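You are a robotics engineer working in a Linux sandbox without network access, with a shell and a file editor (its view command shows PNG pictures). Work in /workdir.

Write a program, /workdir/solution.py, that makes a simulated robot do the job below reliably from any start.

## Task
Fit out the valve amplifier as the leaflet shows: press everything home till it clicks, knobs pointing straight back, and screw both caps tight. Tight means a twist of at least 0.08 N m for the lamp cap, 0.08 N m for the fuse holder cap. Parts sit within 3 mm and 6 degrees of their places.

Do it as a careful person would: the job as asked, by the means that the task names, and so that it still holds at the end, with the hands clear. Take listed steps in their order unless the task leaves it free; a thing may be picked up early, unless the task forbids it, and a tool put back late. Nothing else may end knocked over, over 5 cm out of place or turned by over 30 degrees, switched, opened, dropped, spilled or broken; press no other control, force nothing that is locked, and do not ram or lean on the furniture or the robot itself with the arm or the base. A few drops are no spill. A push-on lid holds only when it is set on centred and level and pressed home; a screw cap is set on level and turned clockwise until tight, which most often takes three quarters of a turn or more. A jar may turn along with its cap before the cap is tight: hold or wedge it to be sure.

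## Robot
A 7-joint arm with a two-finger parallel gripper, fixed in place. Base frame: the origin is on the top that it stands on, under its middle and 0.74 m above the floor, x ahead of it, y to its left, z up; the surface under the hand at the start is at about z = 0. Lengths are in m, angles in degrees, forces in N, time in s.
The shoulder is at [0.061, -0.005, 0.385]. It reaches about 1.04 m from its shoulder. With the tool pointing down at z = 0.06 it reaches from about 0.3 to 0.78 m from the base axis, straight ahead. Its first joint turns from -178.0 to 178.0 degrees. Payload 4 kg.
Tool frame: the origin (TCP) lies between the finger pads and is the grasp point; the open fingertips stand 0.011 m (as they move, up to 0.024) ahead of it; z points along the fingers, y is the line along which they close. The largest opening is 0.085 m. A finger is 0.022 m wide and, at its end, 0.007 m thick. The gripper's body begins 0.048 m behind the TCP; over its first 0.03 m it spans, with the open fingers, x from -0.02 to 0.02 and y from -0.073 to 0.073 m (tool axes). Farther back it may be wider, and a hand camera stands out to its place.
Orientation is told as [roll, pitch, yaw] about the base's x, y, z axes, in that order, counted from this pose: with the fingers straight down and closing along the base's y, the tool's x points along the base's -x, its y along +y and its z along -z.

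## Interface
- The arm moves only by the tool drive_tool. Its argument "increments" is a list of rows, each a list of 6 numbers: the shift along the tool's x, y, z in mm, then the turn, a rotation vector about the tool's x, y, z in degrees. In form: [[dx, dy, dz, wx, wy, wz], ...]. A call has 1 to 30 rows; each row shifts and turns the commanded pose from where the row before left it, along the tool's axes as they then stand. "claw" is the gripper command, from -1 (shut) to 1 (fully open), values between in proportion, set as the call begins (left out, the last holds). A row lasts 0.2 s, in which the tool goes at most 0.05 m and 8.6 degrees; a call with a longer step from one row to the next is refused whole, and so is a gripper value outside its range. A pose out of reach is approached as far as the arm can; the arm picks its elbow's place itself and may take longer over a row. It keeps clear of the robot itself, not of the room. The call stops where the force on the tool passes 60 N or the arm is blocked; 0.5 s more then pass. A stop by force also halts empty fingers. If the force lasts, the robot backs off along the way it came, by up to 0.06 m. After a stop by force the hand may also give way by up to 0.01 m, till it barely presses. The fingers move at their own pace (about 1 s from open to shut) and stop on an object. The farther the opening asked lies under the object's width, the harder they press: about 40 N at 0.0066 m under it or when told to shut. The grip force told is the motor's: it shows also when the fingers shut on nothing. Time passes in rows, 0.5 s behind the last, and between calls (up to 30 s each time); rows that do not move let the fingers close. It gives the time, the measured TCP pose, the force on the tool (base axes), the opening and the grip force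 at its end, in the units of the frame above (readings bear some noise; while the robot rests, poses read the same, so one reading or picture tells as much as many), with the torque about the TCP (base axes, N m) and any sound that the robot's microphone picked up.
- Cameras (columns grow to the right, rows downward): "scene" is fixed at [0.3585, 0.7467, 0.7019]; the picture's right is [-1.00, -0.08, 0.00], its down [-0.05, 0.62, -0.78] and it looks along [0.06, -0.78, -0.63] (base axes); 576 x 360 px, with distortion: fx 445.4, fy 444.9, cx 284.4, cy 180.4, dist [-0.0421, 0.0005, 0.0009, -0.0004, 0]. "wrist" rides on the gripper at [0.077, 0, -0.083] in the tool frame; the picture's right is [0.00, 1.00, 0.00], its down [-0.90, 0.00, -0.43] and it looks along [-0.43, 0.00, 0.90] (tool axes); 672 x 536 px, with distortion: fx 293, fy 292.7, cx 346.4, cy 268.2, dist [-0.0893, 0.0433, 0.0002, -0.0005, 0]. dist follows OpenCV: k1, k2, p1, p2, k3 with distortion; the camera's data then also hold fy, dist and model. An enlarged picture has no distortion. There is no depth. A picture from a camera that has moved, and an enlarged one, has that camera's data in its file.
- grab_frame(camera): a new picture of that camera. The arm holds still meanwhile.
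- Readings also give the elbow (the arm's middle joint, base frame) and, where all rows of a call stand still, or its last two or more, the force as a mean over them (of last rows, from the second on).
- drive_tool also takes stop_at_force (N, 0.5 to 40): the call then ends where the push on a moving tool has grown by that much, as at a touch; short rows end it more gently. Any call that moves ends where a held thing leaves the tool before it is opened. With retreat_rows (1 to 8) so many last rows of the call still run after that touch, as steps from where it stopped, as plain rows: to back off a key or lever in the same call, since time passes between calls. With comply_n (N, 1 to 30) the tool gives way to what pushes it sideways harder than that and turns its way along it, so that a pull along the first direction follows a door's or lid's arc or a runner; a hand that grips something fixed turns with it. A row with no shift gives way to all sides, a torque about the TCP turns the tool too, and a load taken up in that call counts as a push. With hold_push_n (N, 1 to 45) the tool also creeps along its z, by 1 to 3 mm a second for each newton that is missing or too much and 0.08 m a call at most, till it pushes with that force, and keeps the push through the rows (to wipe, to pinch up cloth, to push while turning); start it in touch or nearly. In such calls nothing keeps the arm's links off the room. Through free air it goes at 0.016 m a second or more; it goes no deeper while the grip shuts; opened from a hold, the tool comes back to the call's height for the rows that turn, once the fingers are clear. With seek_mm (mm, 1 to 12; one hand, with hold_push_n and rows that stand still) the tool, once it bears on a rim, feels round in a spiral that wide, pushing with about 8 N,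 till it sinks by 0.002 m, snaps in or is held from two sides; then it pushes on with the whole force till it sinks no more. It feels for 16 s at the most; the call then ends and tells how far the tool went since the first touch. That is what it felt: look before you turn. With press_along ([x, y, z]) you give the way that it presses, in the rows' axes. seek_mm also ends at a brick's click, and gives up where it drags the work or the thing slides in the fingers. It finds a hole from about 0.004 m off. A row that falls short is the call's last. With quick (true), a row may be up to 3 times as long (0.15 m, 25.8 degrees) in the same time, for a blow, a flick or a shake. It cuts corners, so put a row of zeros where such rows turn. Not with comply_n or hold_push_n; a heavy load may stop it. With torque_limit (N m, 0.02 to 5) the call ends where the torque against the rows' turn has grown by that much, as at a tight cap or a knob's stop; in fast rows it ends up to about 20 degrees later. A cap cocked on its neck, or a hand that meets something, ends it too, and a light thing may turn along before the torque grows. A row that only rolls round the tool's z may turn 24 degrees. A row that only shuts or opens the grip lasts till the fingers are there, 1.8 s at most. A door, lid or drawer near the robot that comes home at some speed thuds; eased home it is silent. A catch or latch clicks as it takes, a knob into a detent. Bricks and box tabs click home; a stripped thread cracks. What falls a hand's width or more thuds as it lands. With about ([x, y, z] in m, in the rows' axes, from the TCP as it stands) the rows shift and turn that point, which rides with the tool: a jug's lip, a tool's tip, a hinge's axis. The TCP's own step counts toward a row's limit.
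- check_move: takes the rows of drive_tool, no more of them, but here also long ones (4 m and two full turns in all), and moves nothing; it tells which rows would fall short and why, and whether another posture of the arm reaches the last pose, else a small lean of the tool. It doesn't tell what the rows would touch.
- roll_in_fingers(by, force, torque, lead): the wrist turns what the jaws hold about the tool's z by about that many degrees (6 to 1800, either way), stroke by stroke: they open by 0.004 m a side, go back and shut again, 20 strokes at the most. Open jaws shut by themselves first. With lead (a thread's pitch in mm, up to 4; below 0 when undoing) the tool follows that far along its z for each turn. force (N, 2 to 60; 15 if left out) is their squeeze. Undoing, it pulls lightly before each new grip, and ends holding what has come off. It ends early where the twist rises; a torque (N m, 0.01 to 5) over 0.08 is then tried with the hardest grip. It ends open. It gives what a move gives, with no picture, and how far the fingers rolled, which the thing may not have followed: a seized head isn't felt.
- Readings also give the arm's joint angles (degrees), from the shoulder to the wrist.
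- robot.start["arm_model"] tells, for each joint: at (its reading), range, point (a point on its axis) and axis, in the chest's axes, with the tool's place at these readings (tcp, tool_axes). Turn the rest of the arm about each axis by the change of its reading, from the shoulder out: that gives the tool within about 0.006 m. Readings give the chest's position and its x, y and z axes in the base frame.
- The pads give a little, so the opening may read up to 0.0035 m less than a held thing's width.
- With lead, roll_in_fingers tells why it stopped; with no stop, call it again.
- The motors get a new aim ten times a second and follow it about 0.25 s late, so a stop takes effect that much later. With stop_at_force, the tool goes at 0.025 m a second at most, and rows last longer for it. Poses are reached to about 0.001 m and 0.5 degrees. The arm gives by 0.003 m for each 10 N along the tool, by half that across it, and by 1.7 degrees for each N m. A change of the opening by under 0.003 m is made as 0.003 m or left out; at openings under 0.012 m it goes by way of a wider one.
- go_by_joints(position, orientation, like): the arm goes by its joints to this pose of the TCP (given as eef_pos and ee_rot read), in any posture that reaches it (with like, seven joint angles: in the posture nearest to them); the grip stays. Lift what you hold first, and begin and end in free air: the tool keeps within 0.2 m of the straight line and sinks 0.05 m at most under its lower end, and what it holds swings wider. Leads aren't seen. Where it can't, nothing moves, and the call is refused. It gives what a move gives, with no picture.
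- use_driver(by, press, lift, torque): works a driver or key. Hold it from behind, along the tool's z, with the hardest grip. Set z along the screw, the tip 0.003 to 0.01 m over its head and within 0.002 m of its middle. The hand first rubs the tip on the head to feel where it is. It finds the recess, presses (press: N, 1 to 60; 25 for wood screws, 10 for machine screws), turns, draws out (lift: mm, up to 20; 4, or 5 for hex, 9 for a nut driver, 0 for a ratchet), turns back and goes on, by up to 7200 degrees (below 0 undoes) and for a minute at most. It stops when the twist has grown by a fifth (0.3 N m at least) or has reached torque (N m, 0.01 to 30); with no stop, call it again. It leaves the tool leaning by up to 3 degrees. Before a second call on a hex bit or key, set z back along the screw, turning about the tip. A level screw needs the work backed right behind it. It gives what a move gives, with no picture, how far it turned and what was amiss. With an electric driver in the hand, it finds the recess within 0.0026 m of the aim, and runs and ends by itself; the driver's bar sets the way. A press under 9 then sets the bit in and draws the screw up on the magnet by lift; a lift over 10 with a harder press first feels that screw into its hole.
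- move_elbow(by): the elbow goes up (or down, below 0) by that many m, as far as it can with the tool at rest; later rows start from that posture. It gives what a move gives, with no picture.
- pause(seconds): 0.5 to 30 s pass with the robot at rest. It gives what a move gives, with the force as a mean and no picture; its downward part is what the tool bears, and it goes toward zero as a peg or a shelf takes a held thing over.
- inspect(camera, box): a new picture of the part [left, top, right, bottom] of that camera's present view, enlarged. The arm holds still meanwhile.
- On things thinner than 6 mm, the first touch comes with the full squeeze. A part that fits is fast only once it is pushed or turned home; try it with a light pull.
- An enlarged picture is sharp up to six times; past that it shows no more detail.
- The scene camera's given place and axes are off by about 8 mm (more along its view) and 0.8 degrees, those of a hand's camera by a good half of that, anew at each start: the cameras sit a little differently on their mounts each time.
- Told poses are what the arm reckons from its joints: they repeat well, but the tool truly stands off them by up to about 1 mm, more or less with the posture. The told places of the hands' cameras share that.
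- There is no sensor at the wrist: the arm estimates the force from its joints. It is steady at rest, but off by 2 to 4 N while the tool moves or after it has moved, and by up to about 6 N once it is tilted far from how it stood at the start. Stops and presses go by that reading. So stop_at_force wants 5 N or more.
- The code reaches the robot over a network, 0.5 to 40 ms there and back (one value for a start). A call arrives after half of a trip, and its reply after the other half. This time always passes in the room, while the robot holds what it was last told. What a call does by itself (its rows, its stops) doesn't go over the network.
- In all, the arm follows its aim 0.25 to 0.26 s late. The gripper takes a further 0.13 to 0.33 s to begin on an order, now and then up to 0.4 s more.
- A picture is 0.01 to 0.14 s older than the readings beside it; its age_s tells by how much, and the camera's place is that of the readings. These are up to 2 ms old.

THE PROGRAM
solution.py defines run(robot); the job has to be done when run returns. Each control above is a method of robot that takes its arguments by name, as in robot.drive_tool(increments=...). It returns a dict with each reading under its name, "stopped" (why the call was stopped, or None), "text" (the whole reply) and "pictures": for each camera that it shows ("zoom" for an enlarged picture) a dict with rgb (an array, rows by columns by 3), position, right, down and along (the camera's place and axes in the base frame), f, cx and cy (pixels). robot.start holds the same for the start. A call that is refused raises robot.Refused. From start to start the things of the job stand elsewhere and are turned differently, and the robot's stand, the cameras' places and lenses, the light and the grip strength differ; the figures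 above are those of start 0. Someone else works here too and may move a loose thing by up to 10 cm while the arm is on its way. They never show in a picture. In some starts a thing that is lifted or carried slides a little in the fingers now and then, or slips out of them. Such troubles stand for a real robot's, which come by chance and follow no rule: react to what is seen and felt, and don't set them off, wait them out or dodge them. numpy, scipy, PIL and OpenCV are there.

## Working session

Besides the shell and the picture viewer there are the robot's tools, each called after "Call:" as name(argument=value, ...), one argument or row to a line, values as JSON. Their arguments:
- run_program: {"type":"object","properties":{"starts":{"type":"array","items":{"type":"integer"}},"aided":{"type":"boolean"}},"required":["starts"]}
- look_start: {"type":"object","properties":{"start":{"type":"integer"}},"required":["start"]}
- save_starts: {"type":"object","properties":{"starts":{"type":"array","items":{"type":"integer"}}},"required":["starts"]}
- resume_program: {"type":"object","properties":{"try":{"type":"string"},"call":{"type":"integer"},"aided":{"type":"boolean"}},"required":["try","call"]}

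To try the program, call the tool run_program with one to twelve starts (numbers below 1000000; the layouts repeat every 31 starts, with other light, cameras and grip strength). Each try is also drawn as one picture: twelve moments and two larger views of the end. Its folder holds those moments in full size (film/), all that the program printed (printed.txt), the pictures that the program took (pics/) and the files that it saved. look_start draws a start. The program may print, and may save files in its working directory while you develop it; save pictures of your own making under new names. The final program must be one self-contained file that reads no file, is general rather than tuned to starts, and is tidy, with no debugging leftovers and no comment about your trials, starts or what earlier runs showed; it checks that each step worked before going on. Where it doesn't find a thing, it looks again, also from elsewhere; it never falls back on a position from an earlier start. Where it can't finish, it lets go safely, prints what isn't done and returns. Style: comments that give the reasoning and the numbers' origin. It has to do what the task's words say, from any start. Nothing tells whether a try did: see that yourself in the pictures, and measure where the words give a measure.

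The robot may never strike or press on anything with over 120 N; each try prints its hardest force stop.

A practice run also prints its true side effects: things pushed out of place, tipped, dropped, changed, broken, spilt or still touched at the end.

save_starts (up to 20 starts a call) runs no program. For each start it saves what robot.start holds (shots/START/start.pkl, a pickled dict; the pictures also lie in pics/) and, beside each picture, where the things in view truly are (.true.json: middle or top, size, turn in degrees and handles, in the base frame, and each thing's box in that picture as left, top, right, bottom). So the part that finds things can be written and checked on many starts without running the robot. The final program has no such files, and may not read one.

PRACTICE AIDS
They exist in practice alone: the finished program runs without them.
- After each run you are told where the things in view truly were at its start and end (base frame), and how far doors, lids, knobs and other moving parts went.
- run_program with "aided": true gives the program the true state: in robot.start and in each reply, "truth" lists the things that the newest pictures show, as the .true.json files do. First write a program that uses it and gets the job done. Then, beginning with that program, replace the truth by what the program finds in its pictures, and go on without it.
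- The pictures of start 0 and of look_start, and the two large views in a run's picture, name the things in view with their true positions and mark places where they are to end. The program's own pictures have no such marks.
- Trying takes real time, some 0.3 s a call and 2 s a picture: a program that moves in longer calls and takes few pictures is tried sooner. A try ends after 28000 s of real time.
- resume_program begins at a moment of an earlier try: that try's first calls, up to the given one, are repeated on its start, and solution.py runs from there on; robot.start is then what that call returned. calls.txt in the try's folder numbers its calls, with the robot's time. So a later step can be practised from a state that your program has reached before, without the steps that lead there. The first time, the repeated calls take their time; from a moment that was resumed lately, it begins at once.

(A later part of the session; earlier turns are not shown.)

```bash
cd /workdir; cat src/70*.py; cat src/90*.py
```

```text
# --------------------------------------------------------------------------------------
# Surveying the bench
# --------------------------------------------------------------------------------------

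CALIBRATED, FIXTURE_SEEN = 0.55, 0.42  # shares of edges that tell a true fit from a chance one
CLOSE_RADIUS = 0.125  # of the ball that a close-up of an area takes in: a whole tray
# Large parts are sought first, so that they are not taken for small ones.
SEARCH_ORDER = (RECTIFIER, POWER, SHIELD, PREAMP, LAMP_CAP, KNOB, FUSE_CAP, BULB, FUSE)


class Surveyor:
    """Keeps the bench's record true to what the wrist camera sees."""

    def __init__(self, mover):
        self.mover, self.arm, self.bench = mover, mover.arm, mover.bench

    def find_chassis(self):
        """Finds the chassis from high up, calibrates the camera on it, and finds the leaflet."""
        bench = self.bench
        for side in (15, 55, -25, 95, -65):
            middle = SHOULDER * [1, 1, 0] + 0.3 * heading(side)
            with contextlib.suppress(Trouble):
                self.mover.look(middle, 0.62, slanted(5, side), dips=[-12])
            overview = self.arm.picture()
            pose, support = search_fixture([overview], CHASSIS, Plan(middle, 0.45, 3 * MM), bench.level)
            if support > FIXTURE_SEEN:
                bench.move(CHASSIS, pose)
                if pictures := self.calibrate():
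                    bench.leaflet = search_leaflet([overview] + pictures, bench.row()) or bench.leaflet
                    return
        raise Trouble("the chassis was not found")

    def calibrate(self):
        """Rolling the tool shows the camera's offset across it, leaning shows the offset along it.
        Gives the pictures taken, or None if they don't agree."""
        bench, row, pictures = self.bench, self.bench.row(), []
        for along, slant, side, roll in ((-60, 30, 180, -100), (0, 10, 0, -100), (60, 30, 0, 0),
                                         (0, 22, -90, 0), (-60, 30, 180, 100), (60, 25, 0, 100)):
            point = row.place(np.array([along, -15, CHASSIS.top]) * MM)
            sides = row.yaw + side + np.array([0, -30, 30, -60, 60])
            spins = bearing(point - SHOULDER) + 180 + roll + np.array([0, -20, 20, -40, 40])
            with contextlib.suppress(Trouble):
                self.mover.look(point, 0.28, slanted(slant, sides), spins)
                pictures.append(self.arm.picture())
        if len(pictures) < 4:
            return None
        mount_error, pose, support = calibrate(pictures, bench.poses[CHASSIS], bench.part_solids())
        if support < CALIBRATED:
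            return None
        bench.move(CHASSIS, pose)
        bench.level = pose.pos[2]
        plate = np.vstack([picture.colours(CHASSIS.face(pose)) for picture in pictures])
        self.arm.calibration.mount_error = mount_error
        self.arm.calibration.plate_rgb = tuple(np.median(plate, 0))
        return pictures

    def views(self, point, radius, distance, slant, bearings, wide=True):
        """Wide pictures and close-ups of the ball about a point, from each of the bearings."""
        wides, closes = [], []
        for side in bearings:
            try:
                self.mover.look(point, distance, slanted(slant, side + np.array([0, -20, 20])))
            except Dropped:
                raise
            except Trouble:
                continue
            wides += [self.arm.picture()] if wide else []
            closes.append(self.arm.close_up(point, radius))
        return wides, closes

    def missing(self):
        """How many parts of each kind are not accounted for."""
        known = self.bench.parts + [self.mover.load] * bool(self.mover.load)
        return (collections.Counter(seat.kind for seat in SEATS)
                - collections.Counter(part.kind for part in known))

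    def places(self):
        """Where to look for things: beside the chassis's ends, on it, and then all around it."""
        for fixture, x in ((RACK, -0.32), (TRAY, 0.32)):
            yield self.bench.poses[fixture].pos if fixture in self.bench.poses else self.bench.row().place([x, 0, 0])
        for x, y in ((0, 0), (0.25, -0.25), (-0.25, -0.25), (0.3, 0.25), (-0.3, 0.25), (0.55, 0), (-0.55, 0)):
            yield self.bench.row().place([x, y, 0])

    def search(self, first=None, needed=None, side=45):
        """Looks at one area after another till a part of the needed kind is known, or all parts."""
        areas = []
        for point in itertools.chain([] if first is None else [first], self.places()):
            if areas and (not self.missing() or self.bench.loose(needed)):
                break
            if all(norm((point - plan.middle)[:2]) > 0.05 for _, plan in areas):
                areas += self.study(point, side)
            if RACK in self.bench.poses and TRAY in self.bench.poses:
                self.find_strays([area for area in areas if area[0]])
                areas = [([], plan) for _, plan in areas]

    def study(self, point, side):
        """Looks at an area from four sides, beginning with this one, and checks the fixtures and the
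        parts that belong there. Gives a list of the areas looked at: their pictures and their plans."""
        bench = self.bench
        point = np.r_[point[:2], bench.level + 0.015]
        wide, close = self.views(point, CLOSE_RADIUS, 0.31, 19, bench.row().yaw + side + np.arange(0, 360, 90))
        plan = Plan(point, 0.26, 2 * MM)
        if len(wide) < 2:
            return []
        moved = [fixture for fixture in (CHASSIS, RACK, TRAY) if self.locate(fixture, plan, wide, close)]
        for part in [part for part in bench.parts if not part.seat]:
            pictures = sharpest(close, part.middle)
            if len(pictures) > 2 and not self.confirm(part, pictures, lean=2):
                bench.parts.remove(part)
        for fixture in (RACK, TRAY):
            if fixture in bench.poses and norm((bench.poses[fixture].pos - point)[:2]) < 0.05:
                self.check_store(fixture, close)
        areas = [(wide + close, plan)]
        for fixture in moved:
            if norm((bench.poses[fixture].pos - point)[:2]) >= 0.05:
                areas += self.study(bench.poses[fixture].pos, side)
        return areas

    def locate(self, fixture, plan, wide, close):
        """Updates a fixture's pose if the pictures should show it. Tells whether it is newly there."""
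        bench, old = self.bench, self.bench.poses.get(fixture)
        if old and norm((old.pos - plan.middle)[:2]) > 0.12 + max(fixture.size) / 2 * MM:
            return False
        others = [solid for other, pose in bench.poses.items() if other is not fixture
                  for solid in other.solids(pose)] + bench.part_solids()
        pose, support = fit_fixture(wide, fixture, old, others) if old else (None, 0)
        anew = support < FIXTURE_SEEN or face_share(wide, fixture, pose) < 0.4
        if anew:
            pose, support = search_fixture(wide, fixture, plan, bench.level, others)
            if support < FIXTURE_SEEN:
                if fixture is CHASSIS:
                    self.find_chassis()
                return False
            if old and abs(wrap(pose.yaw - old.yaw)) > 90:  # the outline is alike both ways round
                pose = pose @ HALF_TURN
        if norm((pose.pos - plan.middle)[:2]) < 0.05:
            pose = fit_fixture(close, fixture, pose, others, shift=1)[0]
        bench.move(fixture, pose)
        return anew

    def check_store(self, fixture, pictures):
        """Looks for missing parts where they are kept. On first sight these also show which way
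        round the fixture stands."""
        bench, trials = self.bench, []
        first_sight = not any(part.kind is seat.kind for part in bench.parts
                              for seat in STORES if seat.fixture is fixture)
        for pose in [bench.poses[fixture], bench.poses[fixture] @ HALF_TURN][:1 + first_sight]:
            bench.poses[fixture] = pose
            seats = [seat for seat in STORES
                     if seat.fixture is fixture and self.missing()[seat.kind] and bench.vacant(seat)]
            # Parts lean a little in their holes, the slimmer the more.
            trials.append((pose, [fit_part(pictures, seat.kind, bench.place(seat, seat.home), bench.things(),
                                           lean=0.3 + (seat.mouth - seat.home) / seat.kind.radius)
                                  for seat in seats]))
        bench.poses[fixture], sightings = max(trials, key=lambda trial: sum(s.score for s in trial[1]))
        for sighting in sorted(sightings, key=lambda s: -s.score):
            if sighting.score > PART_SEEN and self.missing()[sighting.part.kind]:
                bench.parts.append(sighting.part)
                self.read_pointer(sighting.part, pictures)

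    def find_strays(self, areas):
        """Finds missing parts anywhere in the areas, then notes what else lies there."""
        bench = self.bench
        for kind in SEARCH_ORDER:
            if not self.missing()[kind]:
                continue
            sightings = [s for area in areas for s in TintMap(*area, bench).sightings(kind)]
            for sighting in sorted(sightings, key=lambda s: -s.score)[:self.missing()[kind] + 2]:
                taken = distance_to(bench.part_solids(), sighting.part.middle) < 0
                if self.missing()[kind] and sighting.score > PART_SEEN / 2 and not taken:
                    self.examine(sighting.part)
        for pictures, plan in areas:
            tint_map = TintMap(pictures, plan, bench)
            bench.clutter = [old for old in bench.clutter if norm(old.plan.middle - plan.middle) > 0.1]
            bench.clutter.append(Clutter(tint_map))
            bench.bare |= tint_map.bare()

    def examine(self, part):
        """Takes close looks at what may be a part, toward both its ends, and notes it if it is."""
        along = bearing(part.pose.axis) if part.lying else self.bench.row().yaw
        _, pictures = self.views(part.middle, 0.02 + part.kind.length / 2 * MM, 0.26, 35,
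                                 along + np.array([0, 90, 180]), wide=False)
        if len(pictures) < 3:
            pictures += self.views(part.middle, 0.06, 0.3, 14, along + np.array([-70, 160, 20]), wide=False)[1]
        sighting = fit_either_way(pictures, part.kind, part.pose, self.bench, self.bench.things())
        if sighting.score > STRAY_SEEN and len(pictures) > 1:
            part, others = sighting.part, self.bench.things()
            if part.kind.hole:
                part.pose = max(part.pose, end_for_end(part.kind, part.pose),
                                key=lambda pose: hole_shown(pictures, part.kind, pose, others))
            self.bench.parts.append(part)
            self.read_pointer(part, pictures)

    def confirm(self, part, pictures, **spreads):
        """Whether the pictures show a known part about where it should be; refines its pose if so."""
        sighting = fit_part(pictures, part.kind, part.pose, self.bench.things(part), **spreads)
        if sighting.sure:
            part.pose = sighting.part.pose
            self.read_pointer(part, pictures)
        return sighting.sure

    def glance(self, part, **spreads):
        """The same from where the hand is or, if something stands in the way, from where nothing does.
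        A part that isn't there is struck from the record."""
        points = part.pose.place(part.kind.hull)
        points, others = points[points[:, 2] > part.middle[2]], self.bench.things(part)
        if in_sight(others, points, (self.arm.tool @ CAMERA_MOUNT).pos).mean() < 0.6:
            ways = np.vstack([slanted(slant, range(0, 360, 30)) for slant in (10, 25)])
            shares = np.array([in_sight(others, points, part.middle + 0.25 * way).mean() for way in ways])
            self.mover.look(part.middle, 0.25, ways[shares > shares.max() - 0.1], dips=[-14])
        picture = self.arm.close_up(part.middle, 0.015 + part.kind.length / 2 * MM)
        if not self.confirm(part, [picture], **spreads):
            self.bench.parts.remove(part)
            raise Trouble(f"the {part.kind.name} is not where it should be", part.middle)

    @staticmethod
    def read_pointer(part, pictures):
        if part.kind is KNOB:
            poses = (along_pointer(picture, part.pose) for picture in sharpest(pictures, part.top))
            part.pose = next(filter(None, poses), part.pose)


# --------------------------------------------------------------------------------------
# The job
# --------------------------------------------------------------------------------------

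POINTER_WITHIN = 5.0  # degrees: the task's 6, less the error of measuring


class Job:
    MOST_MOVES = 24  # for one seat, retries included

    def __init__(self, robot):
        self.arm, self.bench = Arm(robot), Bench()
        self.mover, self.planner = Mover(self.arm, self.bench), Planner(self.bench)
        self.surveyor = Surveyor(self.mover)
        self.handler = Handler(self.surveyor, self.planner)
        self.plans = []  # functions that give the goals for the part in the hand, try by try
        self.done = []

    def run(self):
        self.surveyor.find_chassis()
        self.surveyor.search()
        for seat in SEATS:
            self.fill(seat)
            self.done.append(seat)

    def fill(self, seat):
        """Makes one move after another till the seat's part is in it and fast."""
        trouble, self.planner.failed = None, []
        for _ in range(self.MOST_MOVES):
            try:
                if trouble:
                    last, trouble = trouble, None
                    self.recover(last, seat)
                elif self.mover.load:
                    self.unload()
                elif part := self.bench.occupant(seat):
                    if self.fasten(part):
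                        return
                else:
                    self.fetch(seat)
            except Trouble as error:
                print(f"{seat.kind.name}: {error}")
                trouble = error
                if isinstance(error, Dropped):
                    self.mover.load = None
        raise Hopeless(f"gave up on the {seat.kind.name}")

    def recover(self, trouble, seat):
        if not self.mover.load and self.arm.width < 0.06:
            self.mover.rise()
            self.arm.open_to(FULLY_OPEN)
        if trouble.place is not None:
            self.surveyor.search(trouble.place, seat.kind)

    def fetch(self, seat):
        for side in (45, 0, 22):  # each search looks from other sides
            if not self.bench.loose(seat.kind):
                self.surveyor.search(needed=seat.kind, side=side)
        if not self.bench.loose(seat.kind):
            raise Hopeless(f"no {seat.kind.name} is to be seen")
        transfer = self.planner.next_transfer(seat) or self.planner.clearing_transfer(seat.kind)
        if not transfer:
            raise Trouble(f"the fingers cannot get at the {seat.kind.name}", self.bench.loose(seat.kind)[0].middle)
        if transfer.goals:
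            self.handler.pick(transfer)
            self.plans = [lambda: transfer.goals]
            if transfer.goals[0].seat is seat:  # a second try, wherever the chassis may be by then
                self.plans.append(lambda: self.planner.seat_goals(seat))
        else:
            self.handler.drag(transfer)

    def unload(self):
        """Puts the held part where it was meant to go. If that has failed, the part may have been
        misjudged, so it is put down anywhere and examined afresh."""
        if self.plans:
            self.handler.put(self.plans.pop(0)())
        else:
            held = self.handler.held()
            part = self.handler.put(self.planner.standing_goals(held) + self.planner.lying_goals(held))
            self.bench.parts.remove(part)
            self.surveyor.examine(part)

    def fasten(self, part):
        """Does the next thing that a seated part needs; tells whether it needs no more."""
        seat, handler = part.seat, self.handler
        if seat.kind in CAPS:
            if not handler.screw_tight(part):
                raise Trouble("the cap does not get tight")
        elif seat.snug > seat.home and not part.clicked:
            handler.press_on_top(part)
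            if not part.clicked:  # it counts as loose again, so it is taken out and set in anew
                part.seat = None
                raise Trouble(f"the {seat.kind.name} does not click", part.middle)
        else:
            return self.check_pointer(part) if seat.kind is KNOB else True
        part.pose = Pose(self.bench.place(seat, seat.home).pos, part.pose.rot)
        self.surveyor.glance(part, shift=0.5, rise=1)
        return seat.kind in CAPS

    def check_pointer(self, part):
        """A knob that points amiss counts as loose again, so that it is pulled off and put on anew."""
        if abs(wrap(self.bench.place(part.seat, 0).yaw - part.pose.yaw)) > POINTER_WITHIN:
            part.seat, part.clicked = None, False
        return part.clicked

    def finish(self):
        """Leaves nothing in the hand, and the hand well clear."""
        self.plans = []
        for step in (self.unload, self.handler.put_down_here):
            if self.mover.load:
                with contextlib.suppress(Trouble):
                    step()
        with contextlib.suppress(Trouble):
            self.mover.rise(0.25)
        for seat in SEATS:
            if seat not in self.done:
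                print(f"not done: the {seat.kind.name} at {seat.at}")


def run(robot):
    job = Job(robot)
    try:
        job.run()
    except (Trouble, Hopeless) as trouble:
        print(trouble)
    job.finish()
```

```bash
cd /workdir; cat src/80*.py; cat dev/dev.py
```

```text
# --------------------------------------------------------------------------------------
# Handling parts
# --------------------------------------------------------------------------------------

TOUCH, DRAGGING = 7.0, 6.0  # N; the force reading wanders by up to 4 N while the arm moves
# Parts slide in the fingers from about 35 N on, so harder pushes are made on their tops.
PUSHES_IN_HAND, PUSHES_ON_TOP = (16, 26), (20, 32, 45)
THREAD_PITCH = 0.75 * MM
TIGHT = 0.1  # N m in three strokes running: the task's 0.08, and half the error of one reading


class Handler:
    """Takes parts, puts them down, presses them home and turns them."""

    def __init__(self, surveyor, planner):
        self.surveyor, self.planner = surveyor, planner
        self.mover, self.arm, self.bench = surveyor.mover, surveyor.arm, surveyor.bench
        self.width = 0.0  # of the part in the hand

    def opening(self, tool, width, part):
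        """The widest opening, up to 6 mm a side, that brings the fingers no nearer to other things."""
        widths = width + 2 * np.arange(LEAST_MARGIN, 6.1 * MM, MM)
        tools = tool.shifted(np.zeros((len(widths), 3)))
        gaps = hand_gaps(self.bench.solids(part) + self.bench.clutter, tools, widths, 3 * MM, -np.inf)
        return widths[gaps > gaps[0] - 0.3 * MM].max()

    @staticmethod
    def stand_off(tool, part):
        """From a grip, the way to where the fingers are well over the part; in the pads' plane."""
        closing = tool.rot[:, 1]
        way = unit(UP - closing[2] * closing)
        top = part.pose.place(part.kind.hull)[:, 2].max()
        return way * max(0.04, top + 0.022 - tool.place([0, 0, tip_reach(0)])[2]) / way[2]

    def approach(self, tool, way):
        """Goes to `way` off a pose of the tool, which counts as failed if the arm can't get there."""
        try:
            self.mover.travel(tool.shifted(way))
        except Trouble:
            self.planner.failed.append(tool)
            raise

    def feel_to(self, tool, way):
        """Comes along `way` to a pose that should be free, ready to stop at a touch."""
        arm = self.arm
        for short, step in ((12, 5), (5, 4), (0, 3)):  # each leg makes up the last one's error
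            pose = tool.shifted(short * MM * unit(way))
            if arm.glide(pose, step * MM, stop_at_force=TOUCH) and norm(arm.tool.pos - pose.pos) > 2.5 * MM:
                arm.glide(tool.shifted(way), 0.01)
                self.planner.failed.append(tool)
                raise Trouble("the fingers met something", tool.pos)

    def grip(self, tool, width, part):
        """Shuts the fingers on a part, and checks by their opening that they hold it."""
        opening = self.arm.width
        self.arm.open_to(width - 13 * MM)  # the full squeeze, but they cannot snap shut on losing it
        if not -3.5 * MM < self.arm.width - width < 2.5 * MM:  # the pads give by up to 3.5 mm
            self.arm.open_to(opening)
            self.arm.glide(self.arm.tool.shifted(self.stand_off(tool, part)), 0.01)
            self.planner.failed.append(tool)
            raise Trouble(f"the fingers did not get hold of the {part.kind.name}", part.middle)

    def hover(self, transfer, opening):
        """Goes over a part and checks its place. Gives the tool's pose on it, and the way out."""
        part, before = transfer.part, transfer.part.pose
        tool = before @ transfer.grip
        way = self.stand_off(tool, part)
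        self.arm.open_to(opening)
        self.approach(tool, way)
        self.surveyor.glance(part, rise=0.15, lean=0.3, swing=3)
        if norm(part.pose.pos - before.pos) > 3 * MM:
            raise Trouble(f"the {part.kind.name} has shifted")
        if not self.arm.is_at(tool.shifted(way)):
            self.approach(tool, way)
        tool = tool.turned(least_turn(before.axis, part.pose.axis), before.pos)
        return tool.shifted(part.pose.pos - before.pos), way

    def drag(self, transfer):
        """The fingertips grip better than the bench does, so the part goes along with them."""
        arm, part = self.arm, transfer.part
        tool, way = self.hover(transfer, transfer.width)
        self.feel_to(tool.shifted(UP * MM), way)
        arm.push_down(DRAGGING, rest=6)
        arm.push_down(DRAGGING, list(straight_way(arm.tool, arm.tool.shifted(transfer.drag), 0.005)))
        arm.glide(arm.tool.shifted(way), 0.01)
        part.pose = part.pose.shifted(transfer.drag)
        self.planner.failed.append(tool)  # in case that it has stayed behind
        self.surveyor.glance(part, shift=3, swing=10)

    def pick(self, transfer):
        arm, part = self.arm, transfer.part
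        tool, way = self.hover(transfer, self.opening(part.pose @ transfer.grip, transfer.width, part))
        self.feel_to(tool, way)
        self.grip(tool, transfer.width, part)
        self.bench.parts.remove(part)
        self.mover.load, self.width = self.centred(Part(part.kind, arm.tool.inverse() @ part.pose)), transfer.width
        arm.glide(arm.tool.shifted(UP * 0.02), 0.005)
        self.check_held()

    @staticmethod
    def centred(load):
        """The pads draw a part to their middle, and square to them."""
        along = abs(load.pose.axis[1]) > 0.7
        square = load.pose.axis * ([0, 1, 0] if along else [1, 0, 1])
        load.pose = load.pose.turned(least_turn(load.pose.axis, square), load.middle)
        load.pose = load.pose.shifted(-Y * load.middle[1])
        return load

    def check_held(self):
        if self.arm.width < self.width - 4 * MM:
            raise Dropped("the part slipped out of the fingers", self.arm.tool.pos)

    def measure_held(self, slide=3.0):
        """Looks at how the part now sits in the fingers."""
        arm, load = self.arm, self.mover.load
        self.check_held()
        if abs(load.pose.axis[1]) > 0.7:  # held by its ends, which the pads hide
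            return
        picture = arm.close_up(arm.tool.place(load.middle), 0.012 + load.kind.length / 2 * MM, 0.5 * MM)
        height = load.pose.local(UP * (tip_reach(self.width) - 5 * MM))[2]
        sighting = fit_held(picture, load, np.clip(height, 0, load.kind.length * MM), slide)
        # One picture tells distance badly, so the record keeps a say unless the two are at odds.
        part = self.held()
        before, now = (picture.project(p.pose.place(load.kind.hull)) for p in (part, sighting.part))
        at_odds = norm(now - before).mean() * picture.pixel_size(part.middle) > 0.6 * MM
        if sighting.sure:
            part.pose = part.pose.toward(sighting.part.pose, 1.0 if at_odds else 0.6)
        self.surveyor.read_pointer(part, [picture])
        load.pose = arm.tool.inverse() @ part.pose

    def aim(self, tool, goal):
        """The pose nearest to this one of the tool that has the held part right at the goal."""
        load = self.mover.load
        if goal.keyed:
            return goal.pose @ load.pose.inverse()
        tool = tool.turned(least_turn((tool @ load.pose).axis, goal.pose.axis), tool.pos)
        return tool.shifted(goal.pose.pos - (tool @ load.pose).pos)

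    def held(self):
        return Part(self.mover.load.kind, self.arm.tool @ self.mover.load.pose)

    def put(self, goals):
        """Brings the held part to the best of the goals, lets go of it there, and gives it."""
        arm = self.arm
        goal, tool = self.planner.placing(self.mover.load, self.width, goals)
        clicks = arm.clicks
        if goal.seat:
            self.insert(goal, tool)
        else:
            self.set_down(goal, tool)
        part = self.held()
        if goal.seat:  # it drops in as far as it goes by itself
            part.clicked = arm.clicks > clicks
            height = goal.seat.home if part.clicked else goal.seat.snug
            upright = part.pose.turned(least_turn(part.pose.axis, UP), part.pose.pos)
            part.pose = Pose(self.bench.place(goal.seat, height).pos, upright.rot)
            part.seat = goal.seat if goal.seat.fixture is CHASSIS else None
        self.release(part)
        return part

    def put_down_here(self):
        """As a last resort, lowers the held part onto whatever is below it."""
        arm = self.arm
        arm.glide(arm.tool.shifted(UP * (self.bench.level - arm.tool.pos[2])), 0.005, stop_at_force=TOUCH)
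        self.release(self.held())

    def release(self, part):
        arm, tool = self.arm, self.arm.tool
        arm.open_to(self.opening(tool, self.width, None))
        self.mover.load = None
        self.bench.parts.append(part)
        arm.glide(tool.shifted(self.stand_off(tool, part)), 0.01)
        self.surveyor.glance(part, shift=1.5, rise=1 if part.seat else 0.15, lean=2, swing=6)

    def set_down(self, goal, tool):
        arm = self.arm
        self.approach(tool, UP * 0.025)
        self.measure_held()
        tool = self.aim(tool, goal)
        if not arm.glide(tool.shifted(UP * 5 * MM), 0.005, stop_at_force=TOUCH):
            arm.glide(tool.shifted(-UP * 5 * MM), 0.002, stop_at_force=TOUCH)
        if arm.tool.pos[2] > tool.pos[2] + 5 * MM:
            raise Trouble("something is in the way", goal.pose.pos)

    def refit(self, fixture):
        """Checks a fixture's place from close by, for it is loose. Gives the change in its pose."""
        bench, old, held = self.bench, self.bench.poses[fixture], self.held()
        picture = self.arm.picture()
        pose, support = fit_fixture([picture], fixture, old, bench.part_solids() + held.kind.solids(held.pose), 1.5)
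        if support < 0.75 * FIXTURE_SEEN:
            raise Trouble(f"the {fixture.name} is not where it was", self.arm.tool.pos)
        bench.move(fixture, pose)
        return pose @ old.inverse()

    def insert(self, goal, tool):
        """Lowers the held part into or onto a seat, and pushes it home if it has a click."""
        arm, seat = self.arm, goal.seat
        depth = (goal.pose.pos[2] - self.bench.level) / MM

        def aimed(height):
            return self.aim(tool, goal).shifted(UP * (height - depth) * MM)

        def foot():
            return (self.held().pose.pos[2] - self.bench.level) / MM

        def is_in():
            aside = norm((self.held().pose.pos - goal.pose.pos)[:2]) / MM
            return (foot() < min(max(seat.snug, depth) + 2, seat.mouth - 1) and aside < 4.5
                    and angle_between(self.held().pose.axis, UP) < 12)

        self.approach(tool, UP * (seat.mouth + 14 - depth) * MM)
        self.measure_held()
        if seat.fixture is CHASSIS:
            goal = Goal(self.refit(CHASSIS) @ goal.pose, seat=seat)
        # Feeling for the hole would swivel a slim part in the fingers. That is rather set down anew,
        # each time shifted along the pads, the one way in which its place is unsure.
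        slim = seat.kind in (FUSE, BULB)
        along_pads = unit(np.cross(tool.rot[:, 1], UP))
        for shift in (0, 0, 1.7, -1.7, 3.4, -3.4) if slim else (0, 0, 0):
            for over in (8, 3):
                arm.glide(aimed(seat.mouth + over).shifted(shift * MM * along_pads), 0.004)
            down = aimed(max(depth, seat.snug) - 0.5).shifted(shift * MM * along_pads)
            arm.glide(down, 0.003, stop_at_force=TOUCH)
            if not is_in() and not slim:
                arm.push_down(10, rest=2, seek_mm=3)
            if is_in() and slim:  # the hand also sinks if the part gives way in the fingers
                self.measure_held()
            if is_in():
                break
            arm.glide(arm.tool.shifted(UP * (seat.mouth + 12 - foot()) * MM), 0.005)
            self.measure_held()
        else:
            raise Trouble(f"the {seat.kind.name} does not go in")
        if goal.keyed:
            self.true_pointer(seat)
        if depth < seat.snug:
            self.push_till_click(PUSHES_IN_HAND, lambda: foot() < seat.home - 2)

    def true_pointer(self, seat):
        """A knob that has clicked home no longer turns, so it is trued while loose on its shaft."""
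        arm, snug = self.arm, self.bench.place(seat, seat.snug)
        for _ in range(3):
            seen = along_pointer(arm.close_up(snug.place([0, 0, 0.01]), 0.02), snug)
            error = wrap(snug.yaw - seen.yaw) if seen else 0.0
            if abs(error) < 1.2:
                break
            arm.glide(arm.tool.turned(about(UP, np.clip(error, -15, 15)), snug.pos))
        self.mover.load.pose = arm.tool.inverse() @ snug

    def push_till_click(self, forces, too_deep):
        arm, clicks = self.arm, self.arm.clicks
        for force in forces:
            arm.push_down(force, rest=4)
            if arm.clicks > clicks or too_deep():
                break
        arm.push_down(3, rest=3)  # the arm is springy: ease off before letting go
        return arm.clicks > clicks

    def press_on_top(self, part):
        """Presses a seated part home with the shut fingertips."""
        arm = self.arm
        tilt, spin = grid([0, 8, -8, 15, -15, 22, -22, 30, -30, 37, -37], SPINS)
        # On a flat top, a leaning fingertip bears with its lower edge; that goes over the middle.
        aside = 9 * MM * np.sign(tilt) * (part.kind.radii[-1] > 5)
        tools = (Pose(part.top, about(UP, spin) @ POINTING_DOWN @ about(Y, tilt))
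                 @ Pose(np.outer(aside, X) - UP * tip_reach(0)))
        cost = self.planner.rate(tools, 0.0, part) + 4 * tilt_cost(tilt)
        if not np.isfinite(cost.min()):
            raise Trouble(f"the fingers cannot reach the top of the {part.kind.name}")
        tool = tools[cost.argmin()]
        arm.open_to(0)
        self.approach(tool, UP * 0.03)
        self.feel_to(tool.shifted(UP * 4 * MM), UP * 0.026)
        sunk = tool.pos[2] - (part.seat.snug - part.seat.home + 3) * MM
        arm.glide(tool.shifted(-UP * 4 * MM), 0.002, stop_at_force=TOUCH)
        part.clicked = self.push_till_click(PUSHES_ON_TOP, lambda: arm.tool.pos[2] < sunk)
        arm.glide(tool.shifted(UP * 0.045), 0.01)

    def screw_tight(self, part):
        """Screws a cap on, stroke by stroke, till the fingers slip on it.

        The tool leans where it must, so each stroke swings it about the cap's axis. The torque
        reading is off by 0.1 N m or so after a move, but steady at rest, so the twist on the cap is
        what it loses when the fingers open. Slipping pads give 0.2 to 0.4 N m."""
        arm, axis = self.arm, self.bench.place(part.seat, 0).pos
        start, width, sweep = self.planner.stroke(part, 105)
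        way = self.stand_off(start, part)
        opening = min(self.opening(start.turned(about(UP, -sweep * share), axis), width, part)
                      for share in (0, 0.5, 1))
        arm.open_to(opening)
        self.approach(start, way)
        self.feel_to(start, way)
        twists, tight = [], False

        def swung(tool, first, last):
            angles = np.linspace(first, last, int(np.ceil(abs(last - first) / 7)) + 1)[1:]
            return [tool.turned(about(UP, -angle), axis) for angle in angles]

        def torque():
            return arm.reading["ft_torque"][2] + np.cross(arm.tool.pos - axis, arm.reading["ft_force"])[2]

        # The threads are some three turns long.
        while not tight and sweep * len(twists) < 6 * 360:
            self.grip(start, width, part)
            if twists:
                arm.follow(swung(start, 0, sweep))
            else:  # pressed down at first, so that the thread takes
                arm.push_down(6, swung(arm.tool, 0, sweep))
                arm.push_down(2, rest=2)
            gripping = torque()
            arm.open_to(opening)
            twists.append(gripping - torque())
            tight = len(twists) > 2 and min(twists[-3:]) > TIGHT
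            if not tight:
                start = start.shifted(-UP * THREAD_PITCH * sweep / 360 * (sweep * len(twists) < 3 * 360))
                arm.follow(swung(start, sweep, 0))
                arm.settle(start, 0.6 * MM)
        arm.glide(arm.tool.shifted(way), 0.01)
        return tight




# ---------------- development wrapper ----------------
import pickle, time, sys, traceback
TN={'knob':'amplifier knob','fuse':'mains fuse','bulb':'pilot bulb','shield':'valve shield','rectifier':'rectifier valve'}
class Spy:
    def __init__(s, robot):
        s.r=robot; s.start=robot.start; s.Refused=robot.Refused; s.n=0; s.f=open('log.txt','w'); s.e=open('ev.txt','w'); s.last=robot.start; s.truth=[]; s.widths={}; s.truths={}
    def ev(s,*a):
        print(s.n,'t%.0f'%s.last['time'],*a,file=s.e,flush=True); print('   #',*a,file=s.f,flush=True)
    def __getattr__(s,name):
        def call(**k):
            s.n+=1
            try: r=getattr(s.r,name)(**k)
            except s.Refused as e:
                print(s.n,name,'REFUSED',e,file=s.f); raise
            if name in('grab_frame','inspect'):
                s.truth=r.get('truth',[]); s.widths[s.n]=s.last['width']; s.truths[s.n]=s.truth; print(s.n,name,file=s.f)
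            elif 'eef_pos' in r:
                s.last=r
                kk={a:(b if a!='increments' else len(b)) for a,b in k.items() if a not in('like','position','orientation','press_along')}
                kk=' '.join('%s=%s'%(a[:5],round(b,2)) for a,b in kk.items())
                print(s.n,name[:5],kk,'t',r['time'],np.round(np.array(r['eef_pos'])*1e3,1).tolist(),np.round(r['ee_rot']).astype(int).tolist(),'F',r['ft_force'],'Tz',r['ft_torque'][2],'w',round(r['width']*1e3,1),round(r['gripper_force']),'q',[round(x) for x in r['joint angles']],r.get('heard') or '',(r['stopped'] or '')[:70],file=s.f,flush=True)
                if r.get('heard') and 'snap' not in str(r['heard']): s.ev('HEARD',r['heard'])
                if r['stopped'] and 'as was asked' not in r['stopped']: s.ev('STOP',r['stopped'][:110])
            return r
        return call
def mm(v): return '(%s)'%' '.join('%.1f'%x for x in np.asarray(v)*1e3)
def pdesc(p): return '%s %s %s'%(p.kind.name,'(%d %d %d)'%tuple(p.middle*1e3),'up%.0f'%angle_between(p.pose.axis,UP) if p.upright else 'LY%.0f/%.0f'%(bearing(p.pose.axis),angle_between(p.pose.axis,UP)))
def terr(R,p):
    T=[t for t in R.truth if t['name']==TN.get(p.kind.name,p.kind.name)]
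    if not T: return ''
    t=min(T,key=lambda t:norm(t['centre']-p.middle)); d=p.middle-t['centre']
    return 'T%s/%s'%(mm(d),t['tilt']) if norm(d)<0.03 else ''
def snap(job,name):
    b=job.bench; pk=lambda P:(np.array(P.pos),np.array(P.rot)); c=job.arm.calibration
    pickle.dump(dict(parts=[(p.kind.name,pk(p.pose),SEATS.index(p.seat) if p.seat else None) for p in b.parts],poses={f.name:pk(p) for f,p in b.poses.items()},
      clutter=[(c_.plan.middle,c_.level,c_.aside) for c_ in b.clutter],level=b.level,bare=b.bare,leaflet=b.leaflet and pk(b.leaflet),err=pk(c.mount_error),plate=c.plate_rgb,widths=job.arm.robot.widths,truths=job.arm.robot.truths if name=='end' else {},
      load=(job.mover.load.kind.name,pk(job.mover.load.pose)) if job.mover.load else None,tool=pk(job.arm.tool),failed=[pk(p) for p in job.planner.failed]),open(name+'.pkl','wb'))
def hook(owner,name,after=None,before=None):
    f=getattr(owner,name) if not isinstance(owner,dict) else owner[name]
    def g(*a,**k):
        c=before(*a,**k) if before else None
        r=f(*a,**k)
        if after: after(r,c,*a,**k)
        return r
    if isinstance(owner,dict): owner[name]=g
    else: setattr(owner,name,g)
def run(robot):
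    R=Spy(robot); job=Job(R); G=globals(); last={}; ev=R.ev; cpu=time.process_time(); troubles=[]
    def keep(key): return lambda r,c,*a,**k: last.__setitem__(key,r)
    for n in('fit_part','fit_either_way','fit_held','fit_fixture','along_pointer'): hook(G,n,keep(n))
    sc=lambda s:'%d/%d'%(s.edges*100,s.tints*100)
    hook(G,'calibrate',lambda r,c,*a:ev('calib',mm(r[0].pos),rotvec_of(r[0].rot).round(2),'chassis',mm(r[1].pos),'%.1f s%.2f'%(r[1].yaw,r[2])))
    hook(Surveyor,'study',lambda r,c,s,p,side:ev('study',mm(p[:2]),'missing',{k.name:n for k,n in s.missing().items()}))
    hook(Surveyor,'locate',lambda r,c,s,f,*a:r and ev('located',f.name,mm(s.bench.poses[f].pos),'%.1f'%s.bench.poses[f].yaw))
    hook(Surveyor,'examine',lambda r,c,s,p:ev('examine',pdesc(last['fit_either_way'].part),sc(last['fit_either_way']),'ok' if last['fit_either_way'].score>STRAY_SEEN else 'NO',terr(R,last['fit_either_way'].part)))
    hook(Surveyor,'search',lambda r,c,*a,**k:snap(job,'s%04d'%R.n))
    hook(Surveyor,'confirm',lambda r,c,s,p,P,**k:(len(P)==1 or not r) and ev(' glance',p.kind.name,sc(last['fit_part']),'d',mm(last['fit_part'].part.pose.pos-c.pos),'a%.1f'%angle_between(c.axis,last['fit_part'].part.pose.axis),'z%.1f'%(p.pose.pos[2]*1e3),
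         ('ptr %.1f%s'%(wrap(p.pose.yaw-job.bench.poses[CHASSIS].yaw-90),'' if last.get('along_pointer') else '?')) if p.kind is KNOB else '',terr(R,p),'' if r else 'FAIL'),lambda s,p,P,**k:p.pose)
    def tdesc(T):
        if not T: return None
        tool=T.part.pose@T.grip
        if not T.goals: return '%s c%.1f DRAG %s tilt%.0f'%(pdesc(T.part),T.cost,mm(T.drag),angle_between(tool.axis,-UP))
        g=T.goals[0]
        return '%s c%.1f %sa%.0f h%.0f tilt%.0f -> %s'%(pdesc(T.part),T.cost,'END ' if abs(T.grip.rot[2,1])>.7 else '',angle_between(T.grip.axis,-UP),T.grip.place([0,0,tip_reach(T.width)])[2]*1e3,angle_between(tool.axis,-UP),'seat' if g.seat and g.seat.fixture is CHASSIS else 'stand' if g.pose.axis[2]>.7 else 'lay')
    def planned(r,c,*a):
        ev('PLAN',tdesc(r),'cpu%.0f'%(time.process_time()-c))
        if not r or r.cost>6: snap(job,'p%04d'%R.n)
    for n in('next_transfer','clearing_transfer'): hook(Planner,n,planned,lambda *a:time.process_time())
    hook(Planner,'stroke',lambda r,c,*a:ev(' stroke tilt%.0f sweep%.0f'%(angle_between(r[0].axis,-UP),r[2])))
    hook(Handler,'grip',lambda r,c,s,tool,w,p:p.seat or ev(' grip w%.1f/%.1f f%.0f'%(s.arm.width*1e3,w*1e3,s.arm.reading['gripper_force']),'off',mm(tool.local(s.arm.tool.pos))))
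    def held(r,c,s,**k):
        if 'fit_held' not in last: return
        S=last.pop('fit_held'); d=(s.arm.tool@c).inverse()@S.part.pose
        ev(' held',sc(S),'d',mm(S.part.pose.pos-(s.arm.tool@c).pos),'a%.1f'%angle_between(d.axis,UP),('spin%.1f%s'%((c.inverse()@s.mover.load.pose).yaw,'' if last.get('along_pointer') else '?')) if S.part.kind is KNOB else '','TAKEN' if norm(c.pos-s.mover.load.pose.pos)>1e-5 else '',terr(R,S.part))
    hook(Handler,'measure_held',held,lambda s,**k:s.mover.load.pose)
    hook(Handler,'refit',lambda r,c,s,f:ev(' refit s%.2f'%last['fit_fixture'][1],mm((r@c).pos-c.pos),'%.2f'%r.yaw),lambda s,f:s.bench.poses[f])
    hook(Handler,'insert',lambda r,c,s,g,t:ev(' inserted foot',mm(s.held().pose.pos-s.bench.place(g.seat,0).pos),'clicks',s.arm.clicks-c),lambda s,*a:s.arm.clicks)
    hook(Handler,'press_on_top',lambda r,c,s,p:ev(' top press',p.clicked))
    hook(Handler,'true_pointer',lambda r,c,s,seat:ev(' trued by %.1f'%wrap(s.arm.tool.yaw-c),'left',last['along_pointer'] and round(wrap(last['along_pointer'].yaw-s.bench.place(seat,0).yaw),1)),lambda s,seat:s.arm.tool.yaw)
    hook(Mover,'cross_over',lambda r,c,s,g,q,f:r or ev(' NOCROSS',mm(g.pos),'tilt%.0f'%angle_between(g.axis,-UP),q.round(),s.arm.joints.round()))
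    hook(Handler,'screw_tight',lambda r,c,s,p:ev(' screwed',r))
    def rec(s,t,seat): ev('TROUBLE',t); troubles.append('%d:%s'%(R.n,str(t)[:40])); snap(job,'t%04d'%R.n)
    hook(Job,'recover',None,rec)
    hook(Job,'fill',None,lambda s,seat:ev('== seat',SEATS.index(seat),seat.kind.name))
    G['print']=lambda *a,**k:__import__('builtins').print(*a,**k) if 'file' in k else None
    try:
        try: experiment(job,R) if "experiment" in G else job.run()
        except (Trouble,Hopeless) as t: ev('GAVE UP',t)
        job.finish()
    except Exception: ev('EXC',traceback.format_exc()); sys.stdout.write(traceback.format_exc()[-400:])
    snap(job,'end'); del G['print']
    print('done',len(job.done),'t%.0f'%R.last['time'],'cpu%.0f'%(time.process_time()-cpu),'calls',R.n,'rss',__import__('resource').getrusage(0).ru_maxrss//1024,len(troubles),'troubles',' | '.join(troubles[:3]))
```

```bash
cd /workdir; cat dev/ed.py dev/rn.py dev/e7.py dev/e9.py dev/e10.py dev/p2.py; cat build.sh; ls runs | tail -30
```

```text
def sub(p,a,b):
    import glob
    p=glob.glob('/workdir/src/%s*'%p)[0] if not p.startswith('dev') else '/workdir/'+p
    s=open(p).read(); assert s.count(a)==1,(p,a,s.count(a)); open(p,'w').write(s.replace(a,b))
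from sol import *
import pickle,glob,json,os,time,sys
from sheet import sheet
KINDS={k.name:k for k in SEARCH_ORDER}
def rundir(r): return glob.glob('/workdir/runs/%03d_start%s/'%(int(r.split(':')[0]),r.split(':')[1] if ':' in r else '*'))[0]
class Run:
    def __init__(s,r):
        s.d=rundir(r); f=s.d+'end.pkl'
        if not os.path.exists(f): f=sorted(glob.glob(s.d+'[spt][0-9]*.pkl'),key=lambda x:x[-8:])[-1]
        s.st=pickle.load(open(f,'rb')); s.cal=Calibration(Pose(*s.st['err']),s.st['plate'])
        files=sorted([f for f in glob.glob(s.d+'pics/*.png') if not os.path.basename(f).startswith('000')],key=lambda f:int(os.path.basename(f).split('_')[0]))
        calls=[int(l.split()[0]) for l in open(s.d+'calls.txt') if l.split()[-1] in('inspect','grab_frame')]
        mine=[int(l.split()[0]) for l in open(s.d+'log.txt') if l.split()[-1] in('inspect','grab_frame')]
        s.files=dict(zip(mine,files[len(files)-len(mine):] if len(files)>len(mine) else files))
    def pic(s,n,margin=3*MM):
        d=json.load(open(s.files[n][:-3]+'json')); d['rgb']=cv2.imread(s.files[n])[...,::-1]
        return Picture(d,s.cal,s.st['widths'].get(n,0.085),margin)
    def bench(s,name='end'):
        st=pickle.load(open(s.d+name+'.pkl','rb')); b=Bench(); b.level=st['level']; b.bare=st['bare']; b.leaflet=Pose(*st['leaflet']) if st.get('leaflet') else None
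        b.poses={f:Pose(*st['poses'][f.name]) for f in (CHASSIS,TRAY,RACK) if f.name in st['poses']}
        b.parts=[Part(KINDS[n],Pose(*p),None if k is None else SEATS[k]) for n,p,k in st['parts']]
        for mid,lv,aside in st['clutter']:
            c=Clutter.__new__(Clutter); c.plan=Plan(mid,0.26,2*MM); c.level=lv; c.aside=aside; b.clutter.append(c)
        b.st=st; return b
def bgr(P): return P.rgb[...,::-1].copy()
def dots(im,P,pts,col=(0,0,255),r=10):
    for u,v in P.project(pts): cv2.circle(im,(int(u*16),int(v*16)),r,col,-1,cv2.LINE_AA,4)
    return im
def draw(im,P,part,col=(0,0,255)):
    pts,_=part_edges(part.kind,[])(P,part.pose); return dots(im,P,part.pose.place(pts),col,14)
if __name__=='__main__':
    # rn.py cols scale run:start n n n run:start n n ...
    ims=[];lab=[]
    for a in sys.argv[3:]:
        if ':' in a: R=Run(a); name=a
        else:
            n=max([k for k in R.files if k<=int(a)] or [min(R.files)]); ims.append(R.files[n]); lab.append('%s #%d'%(name,n))
    sheet(ims,'/workdir/view/a.png',int(sys.argv[1]),float(sys.argv[2]),lab)
# stability of single-picture fits from perturbed starts: e7.py module kind
import sys,importlib
if sys.argv[1]!='sol': sys.modules['sol']=importlib.import_module(sys.argv[1])
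from rn import *
import re
TN={'knob':'amplifier knob','fuse':'mains fuse','bulb':'pilot bulb','shield':'valve shield','rectifier':'rectifier valve'}
rng=np.random.default_rng(1)
for name in sys.argv[2:]:
  kind=KINDS[name]; res={'glance':[],'held':[]}
  for d in sorted(glob.glob('../runs/02[12]_*/')):
    R=Run(d[8:11]+':'+re.search(r'start(\d+)',d)[1]); cur=None; cnt=collections.Counter()
    for l in open(d+'ev.txt'):
        if m:=re.search(r'PLAN (.*?) \(',l): cur=m[1]
        m=re.match(r'(\d+) \S+  (glance|held) .*T\(.*\)/(\d+)',l)
        if not m or cur!=name or int(m[3])>2 or int(m[1]) not in R.files or cnt[m[2]]>2: continue
        cnt[m[2]]+=1
        n=int(m[1]); P=R.pic(n,0.5*MM if m[2]=='held' else 3*MM)
        T=[t for t in R.st['truths'][n] if t['name']==TN.get(name,name)]
        t=min(T,key=lambda t:norm(P.project(np.array(t['centre']))-P.size/2)); pose=Pose(np.array(t['centre'])-UP*(kind.length/2+0.7)*MM)
        b=R.bench(); others=[s for f,p in b.poses.items() for s in f.solids(p)]
        out=[]
        for k in range(6):
            if m[2]=='glance': S=fit_part([P],kind,pose.shifted(rng.normal(size=3)*[1.3,1.3,0]*np.array(MM)),others,rise=0.15,lean=0.3,swing=3)
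            else:
                l_=P.tool.inverse()@pose; l_=l_.shifted(-Y*Part(kind,l_).middle[1]+X*rng.normal()*1.5*MM)
                S=fit_held(P,Part(kind,l_),0.55*kind.length*MM,3)
            out.append([*(S.part.pose.pos-pose.pos)/MM,angle_between(S.part.pose.axis,UP),S.edges,S.tints])
        out=np.array(out); res[m[2]].append([norm(out[:,:2]-np.median(out[:,:2],0)).max(),norm(out[:,:2]).max(),out[:,2].mean(),out[:,3].max(),out[:,4].min(),out[:,5].min()])
  for k,v in res.items():
    v=np.array(v)
    if len(v): print(name,k,len(v),'spread/err/dz/tilt/edges/tints\n med',np.median(v,0).round(2),'\n p90',np.percentile(v,90,0).round(2),'\n max',v.max(0).round(2),'\n min',v.min(0).round(2))
# phantom scores: fit parts into empty seats in calibration/held pictures
from rn import *
import re
out=collections.defaultdict(list)
for d in sorted(glob.glob('../runs/022_*/')):
    R=Run('22:'+re.search(r'start(\d+)',d)[1]); b=R.bench(sorted(glob.glob(d+'s[0-9]*.pkl'))[0][-9:-4]); b.parts=[]
    ns=[int(m[1]) for l in open(d+'ev.txt') if (m:=re.match(r'(\d+) \S+  glance knob .*z5',l))]
    Ps=[R.pic(n) for n in sorted(R.files)[1:7]]
    for seat in SEATS[::1]:
        if seat.kind is KNOB and seat is not SEATS[2]: continue
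        pose=b.place(seat,seat.snug); P=sharpest(Ps,pose.pos)
        S=fit_part(P[:1],seat.kind,pose,b.things(),shift=1.5,rise=1,lean=2); S4=fit_part(P[:4],seat.kind,pose,b.things(),lean=2)
        out[seat.kind.name].append((S.edges,S.tints,S.score,S4.edges,S4.tints,S4.score))
for k,v in out.items(): print(k,np.median(v,0).round(2),np.max(v,0).round(2))
R=Run('22:2'); b=R.bench('t0614')
for n in (604,638,665,695,786):
    S=fit_part([R.pic(n)],PREAMP,b.place(SEATS[11],59),[s for f,p in b.poses.items() for s in f.solids(p)],shift=1.5,rise=1,lean=2); print(n,round(S.edges,2),round(S.tints,2))
from rn import *
R=Run('22:28')
for n in ('p0441','p0478','p0554'):
    b=R.bench(n); pl=Planner(b); T=pl.next_transfer(SEATS[7]); tool=T.part.pose@T.grip
    tip=tip_reach(T.width); c=tool.place([[0.011,0,tip],[-0.011,0,tip]])
    print(n,T.cost,(tool.pos*1e3).round(1),'corners z',(c[:,2]*1e3).round(1),'in part',(T.part.pose.local(c)*1e3).round(1).tolist(),'axis z',T.part.middle[2])
P=R.pic(482); print(P.tool.pos)
from rn import *
import bn,sv
def pdesc(p): return '%s %s %s'%(p.kind.name,'(%d %d %d)'%tuple(p.middle*1e3),'up' if p.upright else 'LY%.0f'%(bearing(p.pose.axis)))
def tdesc(T):
    if not T: return None
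    tool=T.part.pose@T.grip
    if not T.goals: return '%s c%.1f DRAG %s tilt%.0f'%(T.part.kind.name,T.cost,(T.drag[:2]*1e3).round(),angle_between(tool.axis,-UP))
    g=T.goals[0]
    return '%s c%.1f %sa%.0f h%.0f tilt%.0f -> %s'%(T.part.kind.name+'*'*int(T.part.lying),T.cost,'END ' if abs(T.grip.rot[2,1])>.7 else '',angle_between(T.grip.axis,-UP),T.grip.place([0,0,tip_reach(T.width)])[2]*1e3,angle_between(tool.axis,-UP),'seat' if g.seat and g.seat.fixture is CHASSIS else 'stand' if g.pose.axis[2]>.7 else 'lay')
def simulate(b,name,show=4):
    pl=Planner(b); t0=time.time()
    for seat in SEATS:
        out=[]
        while not b.occupant(seat) and len(out)<6:
            t=time.time(); T=pl.next_transfer(seat) or pl.clearing_transfer(seat.kind); out.append('%s t%.0f'%(tdesc(T),time.time()-t))
            if not T: break
            if not T.goals: T.part.pose=T.part.pose.shifted(T.drag); continue
            b.parts.remove(T.part); g,tool=pl.placing(Part(T.part.kind,T.grip.inverse()),T.width,T.goals); b.parts.append(T.part); T.part.pose=g.pose
            if g.seat is seat: T.part.seat=seat; T.part.pose=b.place(seat,seat.home)
        if not b.occupant(seat): p=b.loose(seat.kind)[0]; p.seat=seat; p.pose=b.place(seat,seat.home)
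        if len(out)>1 or not T or T.cost>show: print(name,SEATS.index(seat),' | '.join(out),flush=True)
if __name__=='__main__':
  for s in sys.argv[1:]:
    if ':' in s: R=Run(s.split('/')[0]); b=R.bench(s.split('/')[1])
    else:
        s=int(s); b=bn.loadbench(s); _,raw,pic=sv.loadrun(s); b.leaflet=search_leaflet([pic(i) for i in range(7)],b.row())
    simulate(b,s)
#!/bin/bash
cd /workdir; cat src/*.py > dev/sol.py; [ "$1" = "-n" ] || cat src/*.py "$@" > solution.py
015_start5
015_start9
016_start22
016_start26
016_start5
016_start9
017_start29
018_start0
018_start29
018_start5
018_start9
019_start28
020_start0
020_start26
020_start28
020_start5
021_start10
021_start13
021_start17
021_start22
021_start25
021_start9
022_start0
022_start1
022_start17
022_start2
022_start22
022_start28
022_start5
022_start9
```

```bash
cd /workdir; grep -n "seat 7" -A60 runs/022_start28/ev.txt | head -100
```

```text
73:252 t372 == seat 7 bulb
74-252 t372 PLAN bulb (293 -229 5) LY179/89 c15.2 END a90 h13 tilt8 -> lay cpu3
75-257 t383  glance bulb 39/70 d (-0.8 3.0 0.0) a2.8 z5.3   
76-257 t383 TROUBLE the bulb has shifted
77-259 t386 PLAN bulb (292 -226 5) LY-178/89 c14.8 END a90 h13 tilt8 -> lay cpu2
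78-263 t392  glance bulb 39/68 d (0.3 0.4 0.0) a2.0 z5.3   
79-267 t397 TROUBLE the fingers met something
80-285 t416 study (292.9 -222.1) missing {}
81-285 t416 PLAN bulb (293 -229 5) LY-178/90 c15.4 DRAG (-100.0 0.0 0.0) tilt17 cpu3
82-290 t428  glance bulb 95/94 d (0.4 -0.6 -0.0) a0.9 z5.5   
83-297 t440  glance bulb 37/9 d (-0.4 2.2 0.0) a0.6 z5.5   FAIL
84-297 t440 TROUBLE the bulb is not where it should be
85-317 t464 study (193.5 -229.8) missing {'bulb': 1}
86-327 t480 examine bulb (206 -226 5) LY-175/88 55/54 ok 
87-327 t480 PLAN bulb (206 -226 5) LY-175/88 c11.1 DRAG (-54.2 9.6 0.0) tilt15 cpu3
88-331 t488  glance bulb 94/91 d (-0.1 -0.5 -0.0) a0.4 z5.5   
89-336 t496 STOP stopped in row 9: the force on the tool passed its limit at 60 N (the readings are from after the stop); the c
90-338 t497  glance bulb 36/0 d (-2.1 0.8 0.0) a1.0 z5.5   FAIL
91-338 t497 TROUBLE the bulb is not where it should be
92-358 t521 study (152.5 -218.0) missing {'bulb': 1}
93-368 t536 examine bulb (175 -216 6) LY168/88 83/77 ok 
94-368 t536 PLAN bulb (175 -216 6) LY168/88 c8.6 DRAG (-24.6 4.3 0.0) tilt7 cpu2
95-373 t549  glance bulb 98/82 d (0.2 0.7 -0.0) a0.8 z5.6   
96-380 t558  glance bulb 12/0 d (6.3 -1.7 0.0) a1.3 z5.6   FAIL
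97-380 t558 TROUBLE the bulb is not where it should be
98-401 t588 study (150.9 -211.7) missing {'bulb': 1}
99-411 t604 examine bulb (177 -212 6) LY164/88 83/78 ok 
100-411 t604 PLAN bulb (177 -212 6) LY164/88 c8.4 DRAG (-30.0 0.0 0.0) tilt7 cpu2
101-416 t612  glance bulb 88/89 d (0.3 0.2 -0.0) a0.5 z5.9   
102-423 t621  glance bulb 90/88 d (1.9 -0.7 -0.1) a0.5 z5.8   
103-423 t621 PLAN bulb (149 -212 6) LY165/88 c8.4 a105 h25 tilt17 -> lay cpu2
104-427 t627  glance bulb 93/85 d (0.1 0.0 -0.0) a0.2 z5.8   
105-431 t632  grip w8.9/11.0 f40 off (0.0 0.4 -0.5)
106-436 t638  held 99/72 d (-0.5 -0.2 0.1) a1.6  TAKEN 
107-441 t644  glance bulb 94/80 d (1.6 -0.9 0.4) a2.3 z5.7   
108-441 t644 PLAN bulb (31 -391 5) LY-119/89 c6.5 a37 h13 tilt52 -> seat cpu2
109-445 t653  glance bulb 93/90 d (-0.3 -0.6 -0.0) a0.4 z5.7   
110-451 t661 TROUBLE the fingers did not get hold of the bulb
111-469 t678  glance bulb 25/0 d (0.1 -0.4 0.6) a3.5 z5.7   FAIL
112-469 t678 study (31.8 -392.0) missing {'bulb': 1}
113-478 t690 examine bulb (38 -381 6) LY-121/88 92/81 ok 
114-478 t690 PLAN bulb (38 -381 6) LY-121/88 c6.5 a45 h13 tilt43 -> seat cpu2
115-482 t699  glance bulb 96/90 d (-0.2 -0.5 -0.0) a0.2 z5.5   
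116-488 t707 TROUBLE the fingers did not get hold of the bulb
117-506 t724  glance bulb 11/0 d (3.6 -2.2 0.1) a2.3 z5.5   FAIL
118-506 t724 study (38.3 -381.8) missing {'bulb': 1}
119-515 t737 examine bulb (54 -376 5) LY-105/88 85/83 ok 
120-515 t737 PLAN bulb (54 -376 5) LY-105/88 c6.6 a45 h13 tilt43 -> seat cpu2
121-520 t751  glance bulb 96/57 d (-0.9 -1.0 -0.1) a0.4 z5.4   
122-526 t758 TROUBLE the fingers did not get hold of the bulb
123-545 t778  glance bulb 15/0 d (-1.1 -1.6 -0.1) a4.4 z5.4   FAIL
124-545 t778 study (53.6 -378.0) missing {'bulb': 1}
125-554 t792 examine bulb (59 -356 6) LY-101/88 92/83 ok 
126-554 t792 PLAN bulb (59 -356 6) LY-101/88 c6.2 a45 h13 tilt43 -> seat cpu2
127-559 t806  glance bulb 97/58 d (-0.7 -1.8 -0.1) a0.1 z5.7   
128-563 t810  grip w8.4/11.0 f40 off (-0.5 0.8 0.0)
129-569 t824  held 91/36 d (-1.9 1.6 1.8) a6.2  TAKEN 
130-570 t824  refit s0.86 (-0.5 0.5 0.0) 0.18
131-575 t828  held 87/45 d (-0.2 0.3 0.6) a0.4  TAKEN 
132-577 t830 STOP stopped in row 2: the held thing left the tool; the commanded pose is now the measured one
133-577 t830 TROUBLE the part slipped out of the fingers
```

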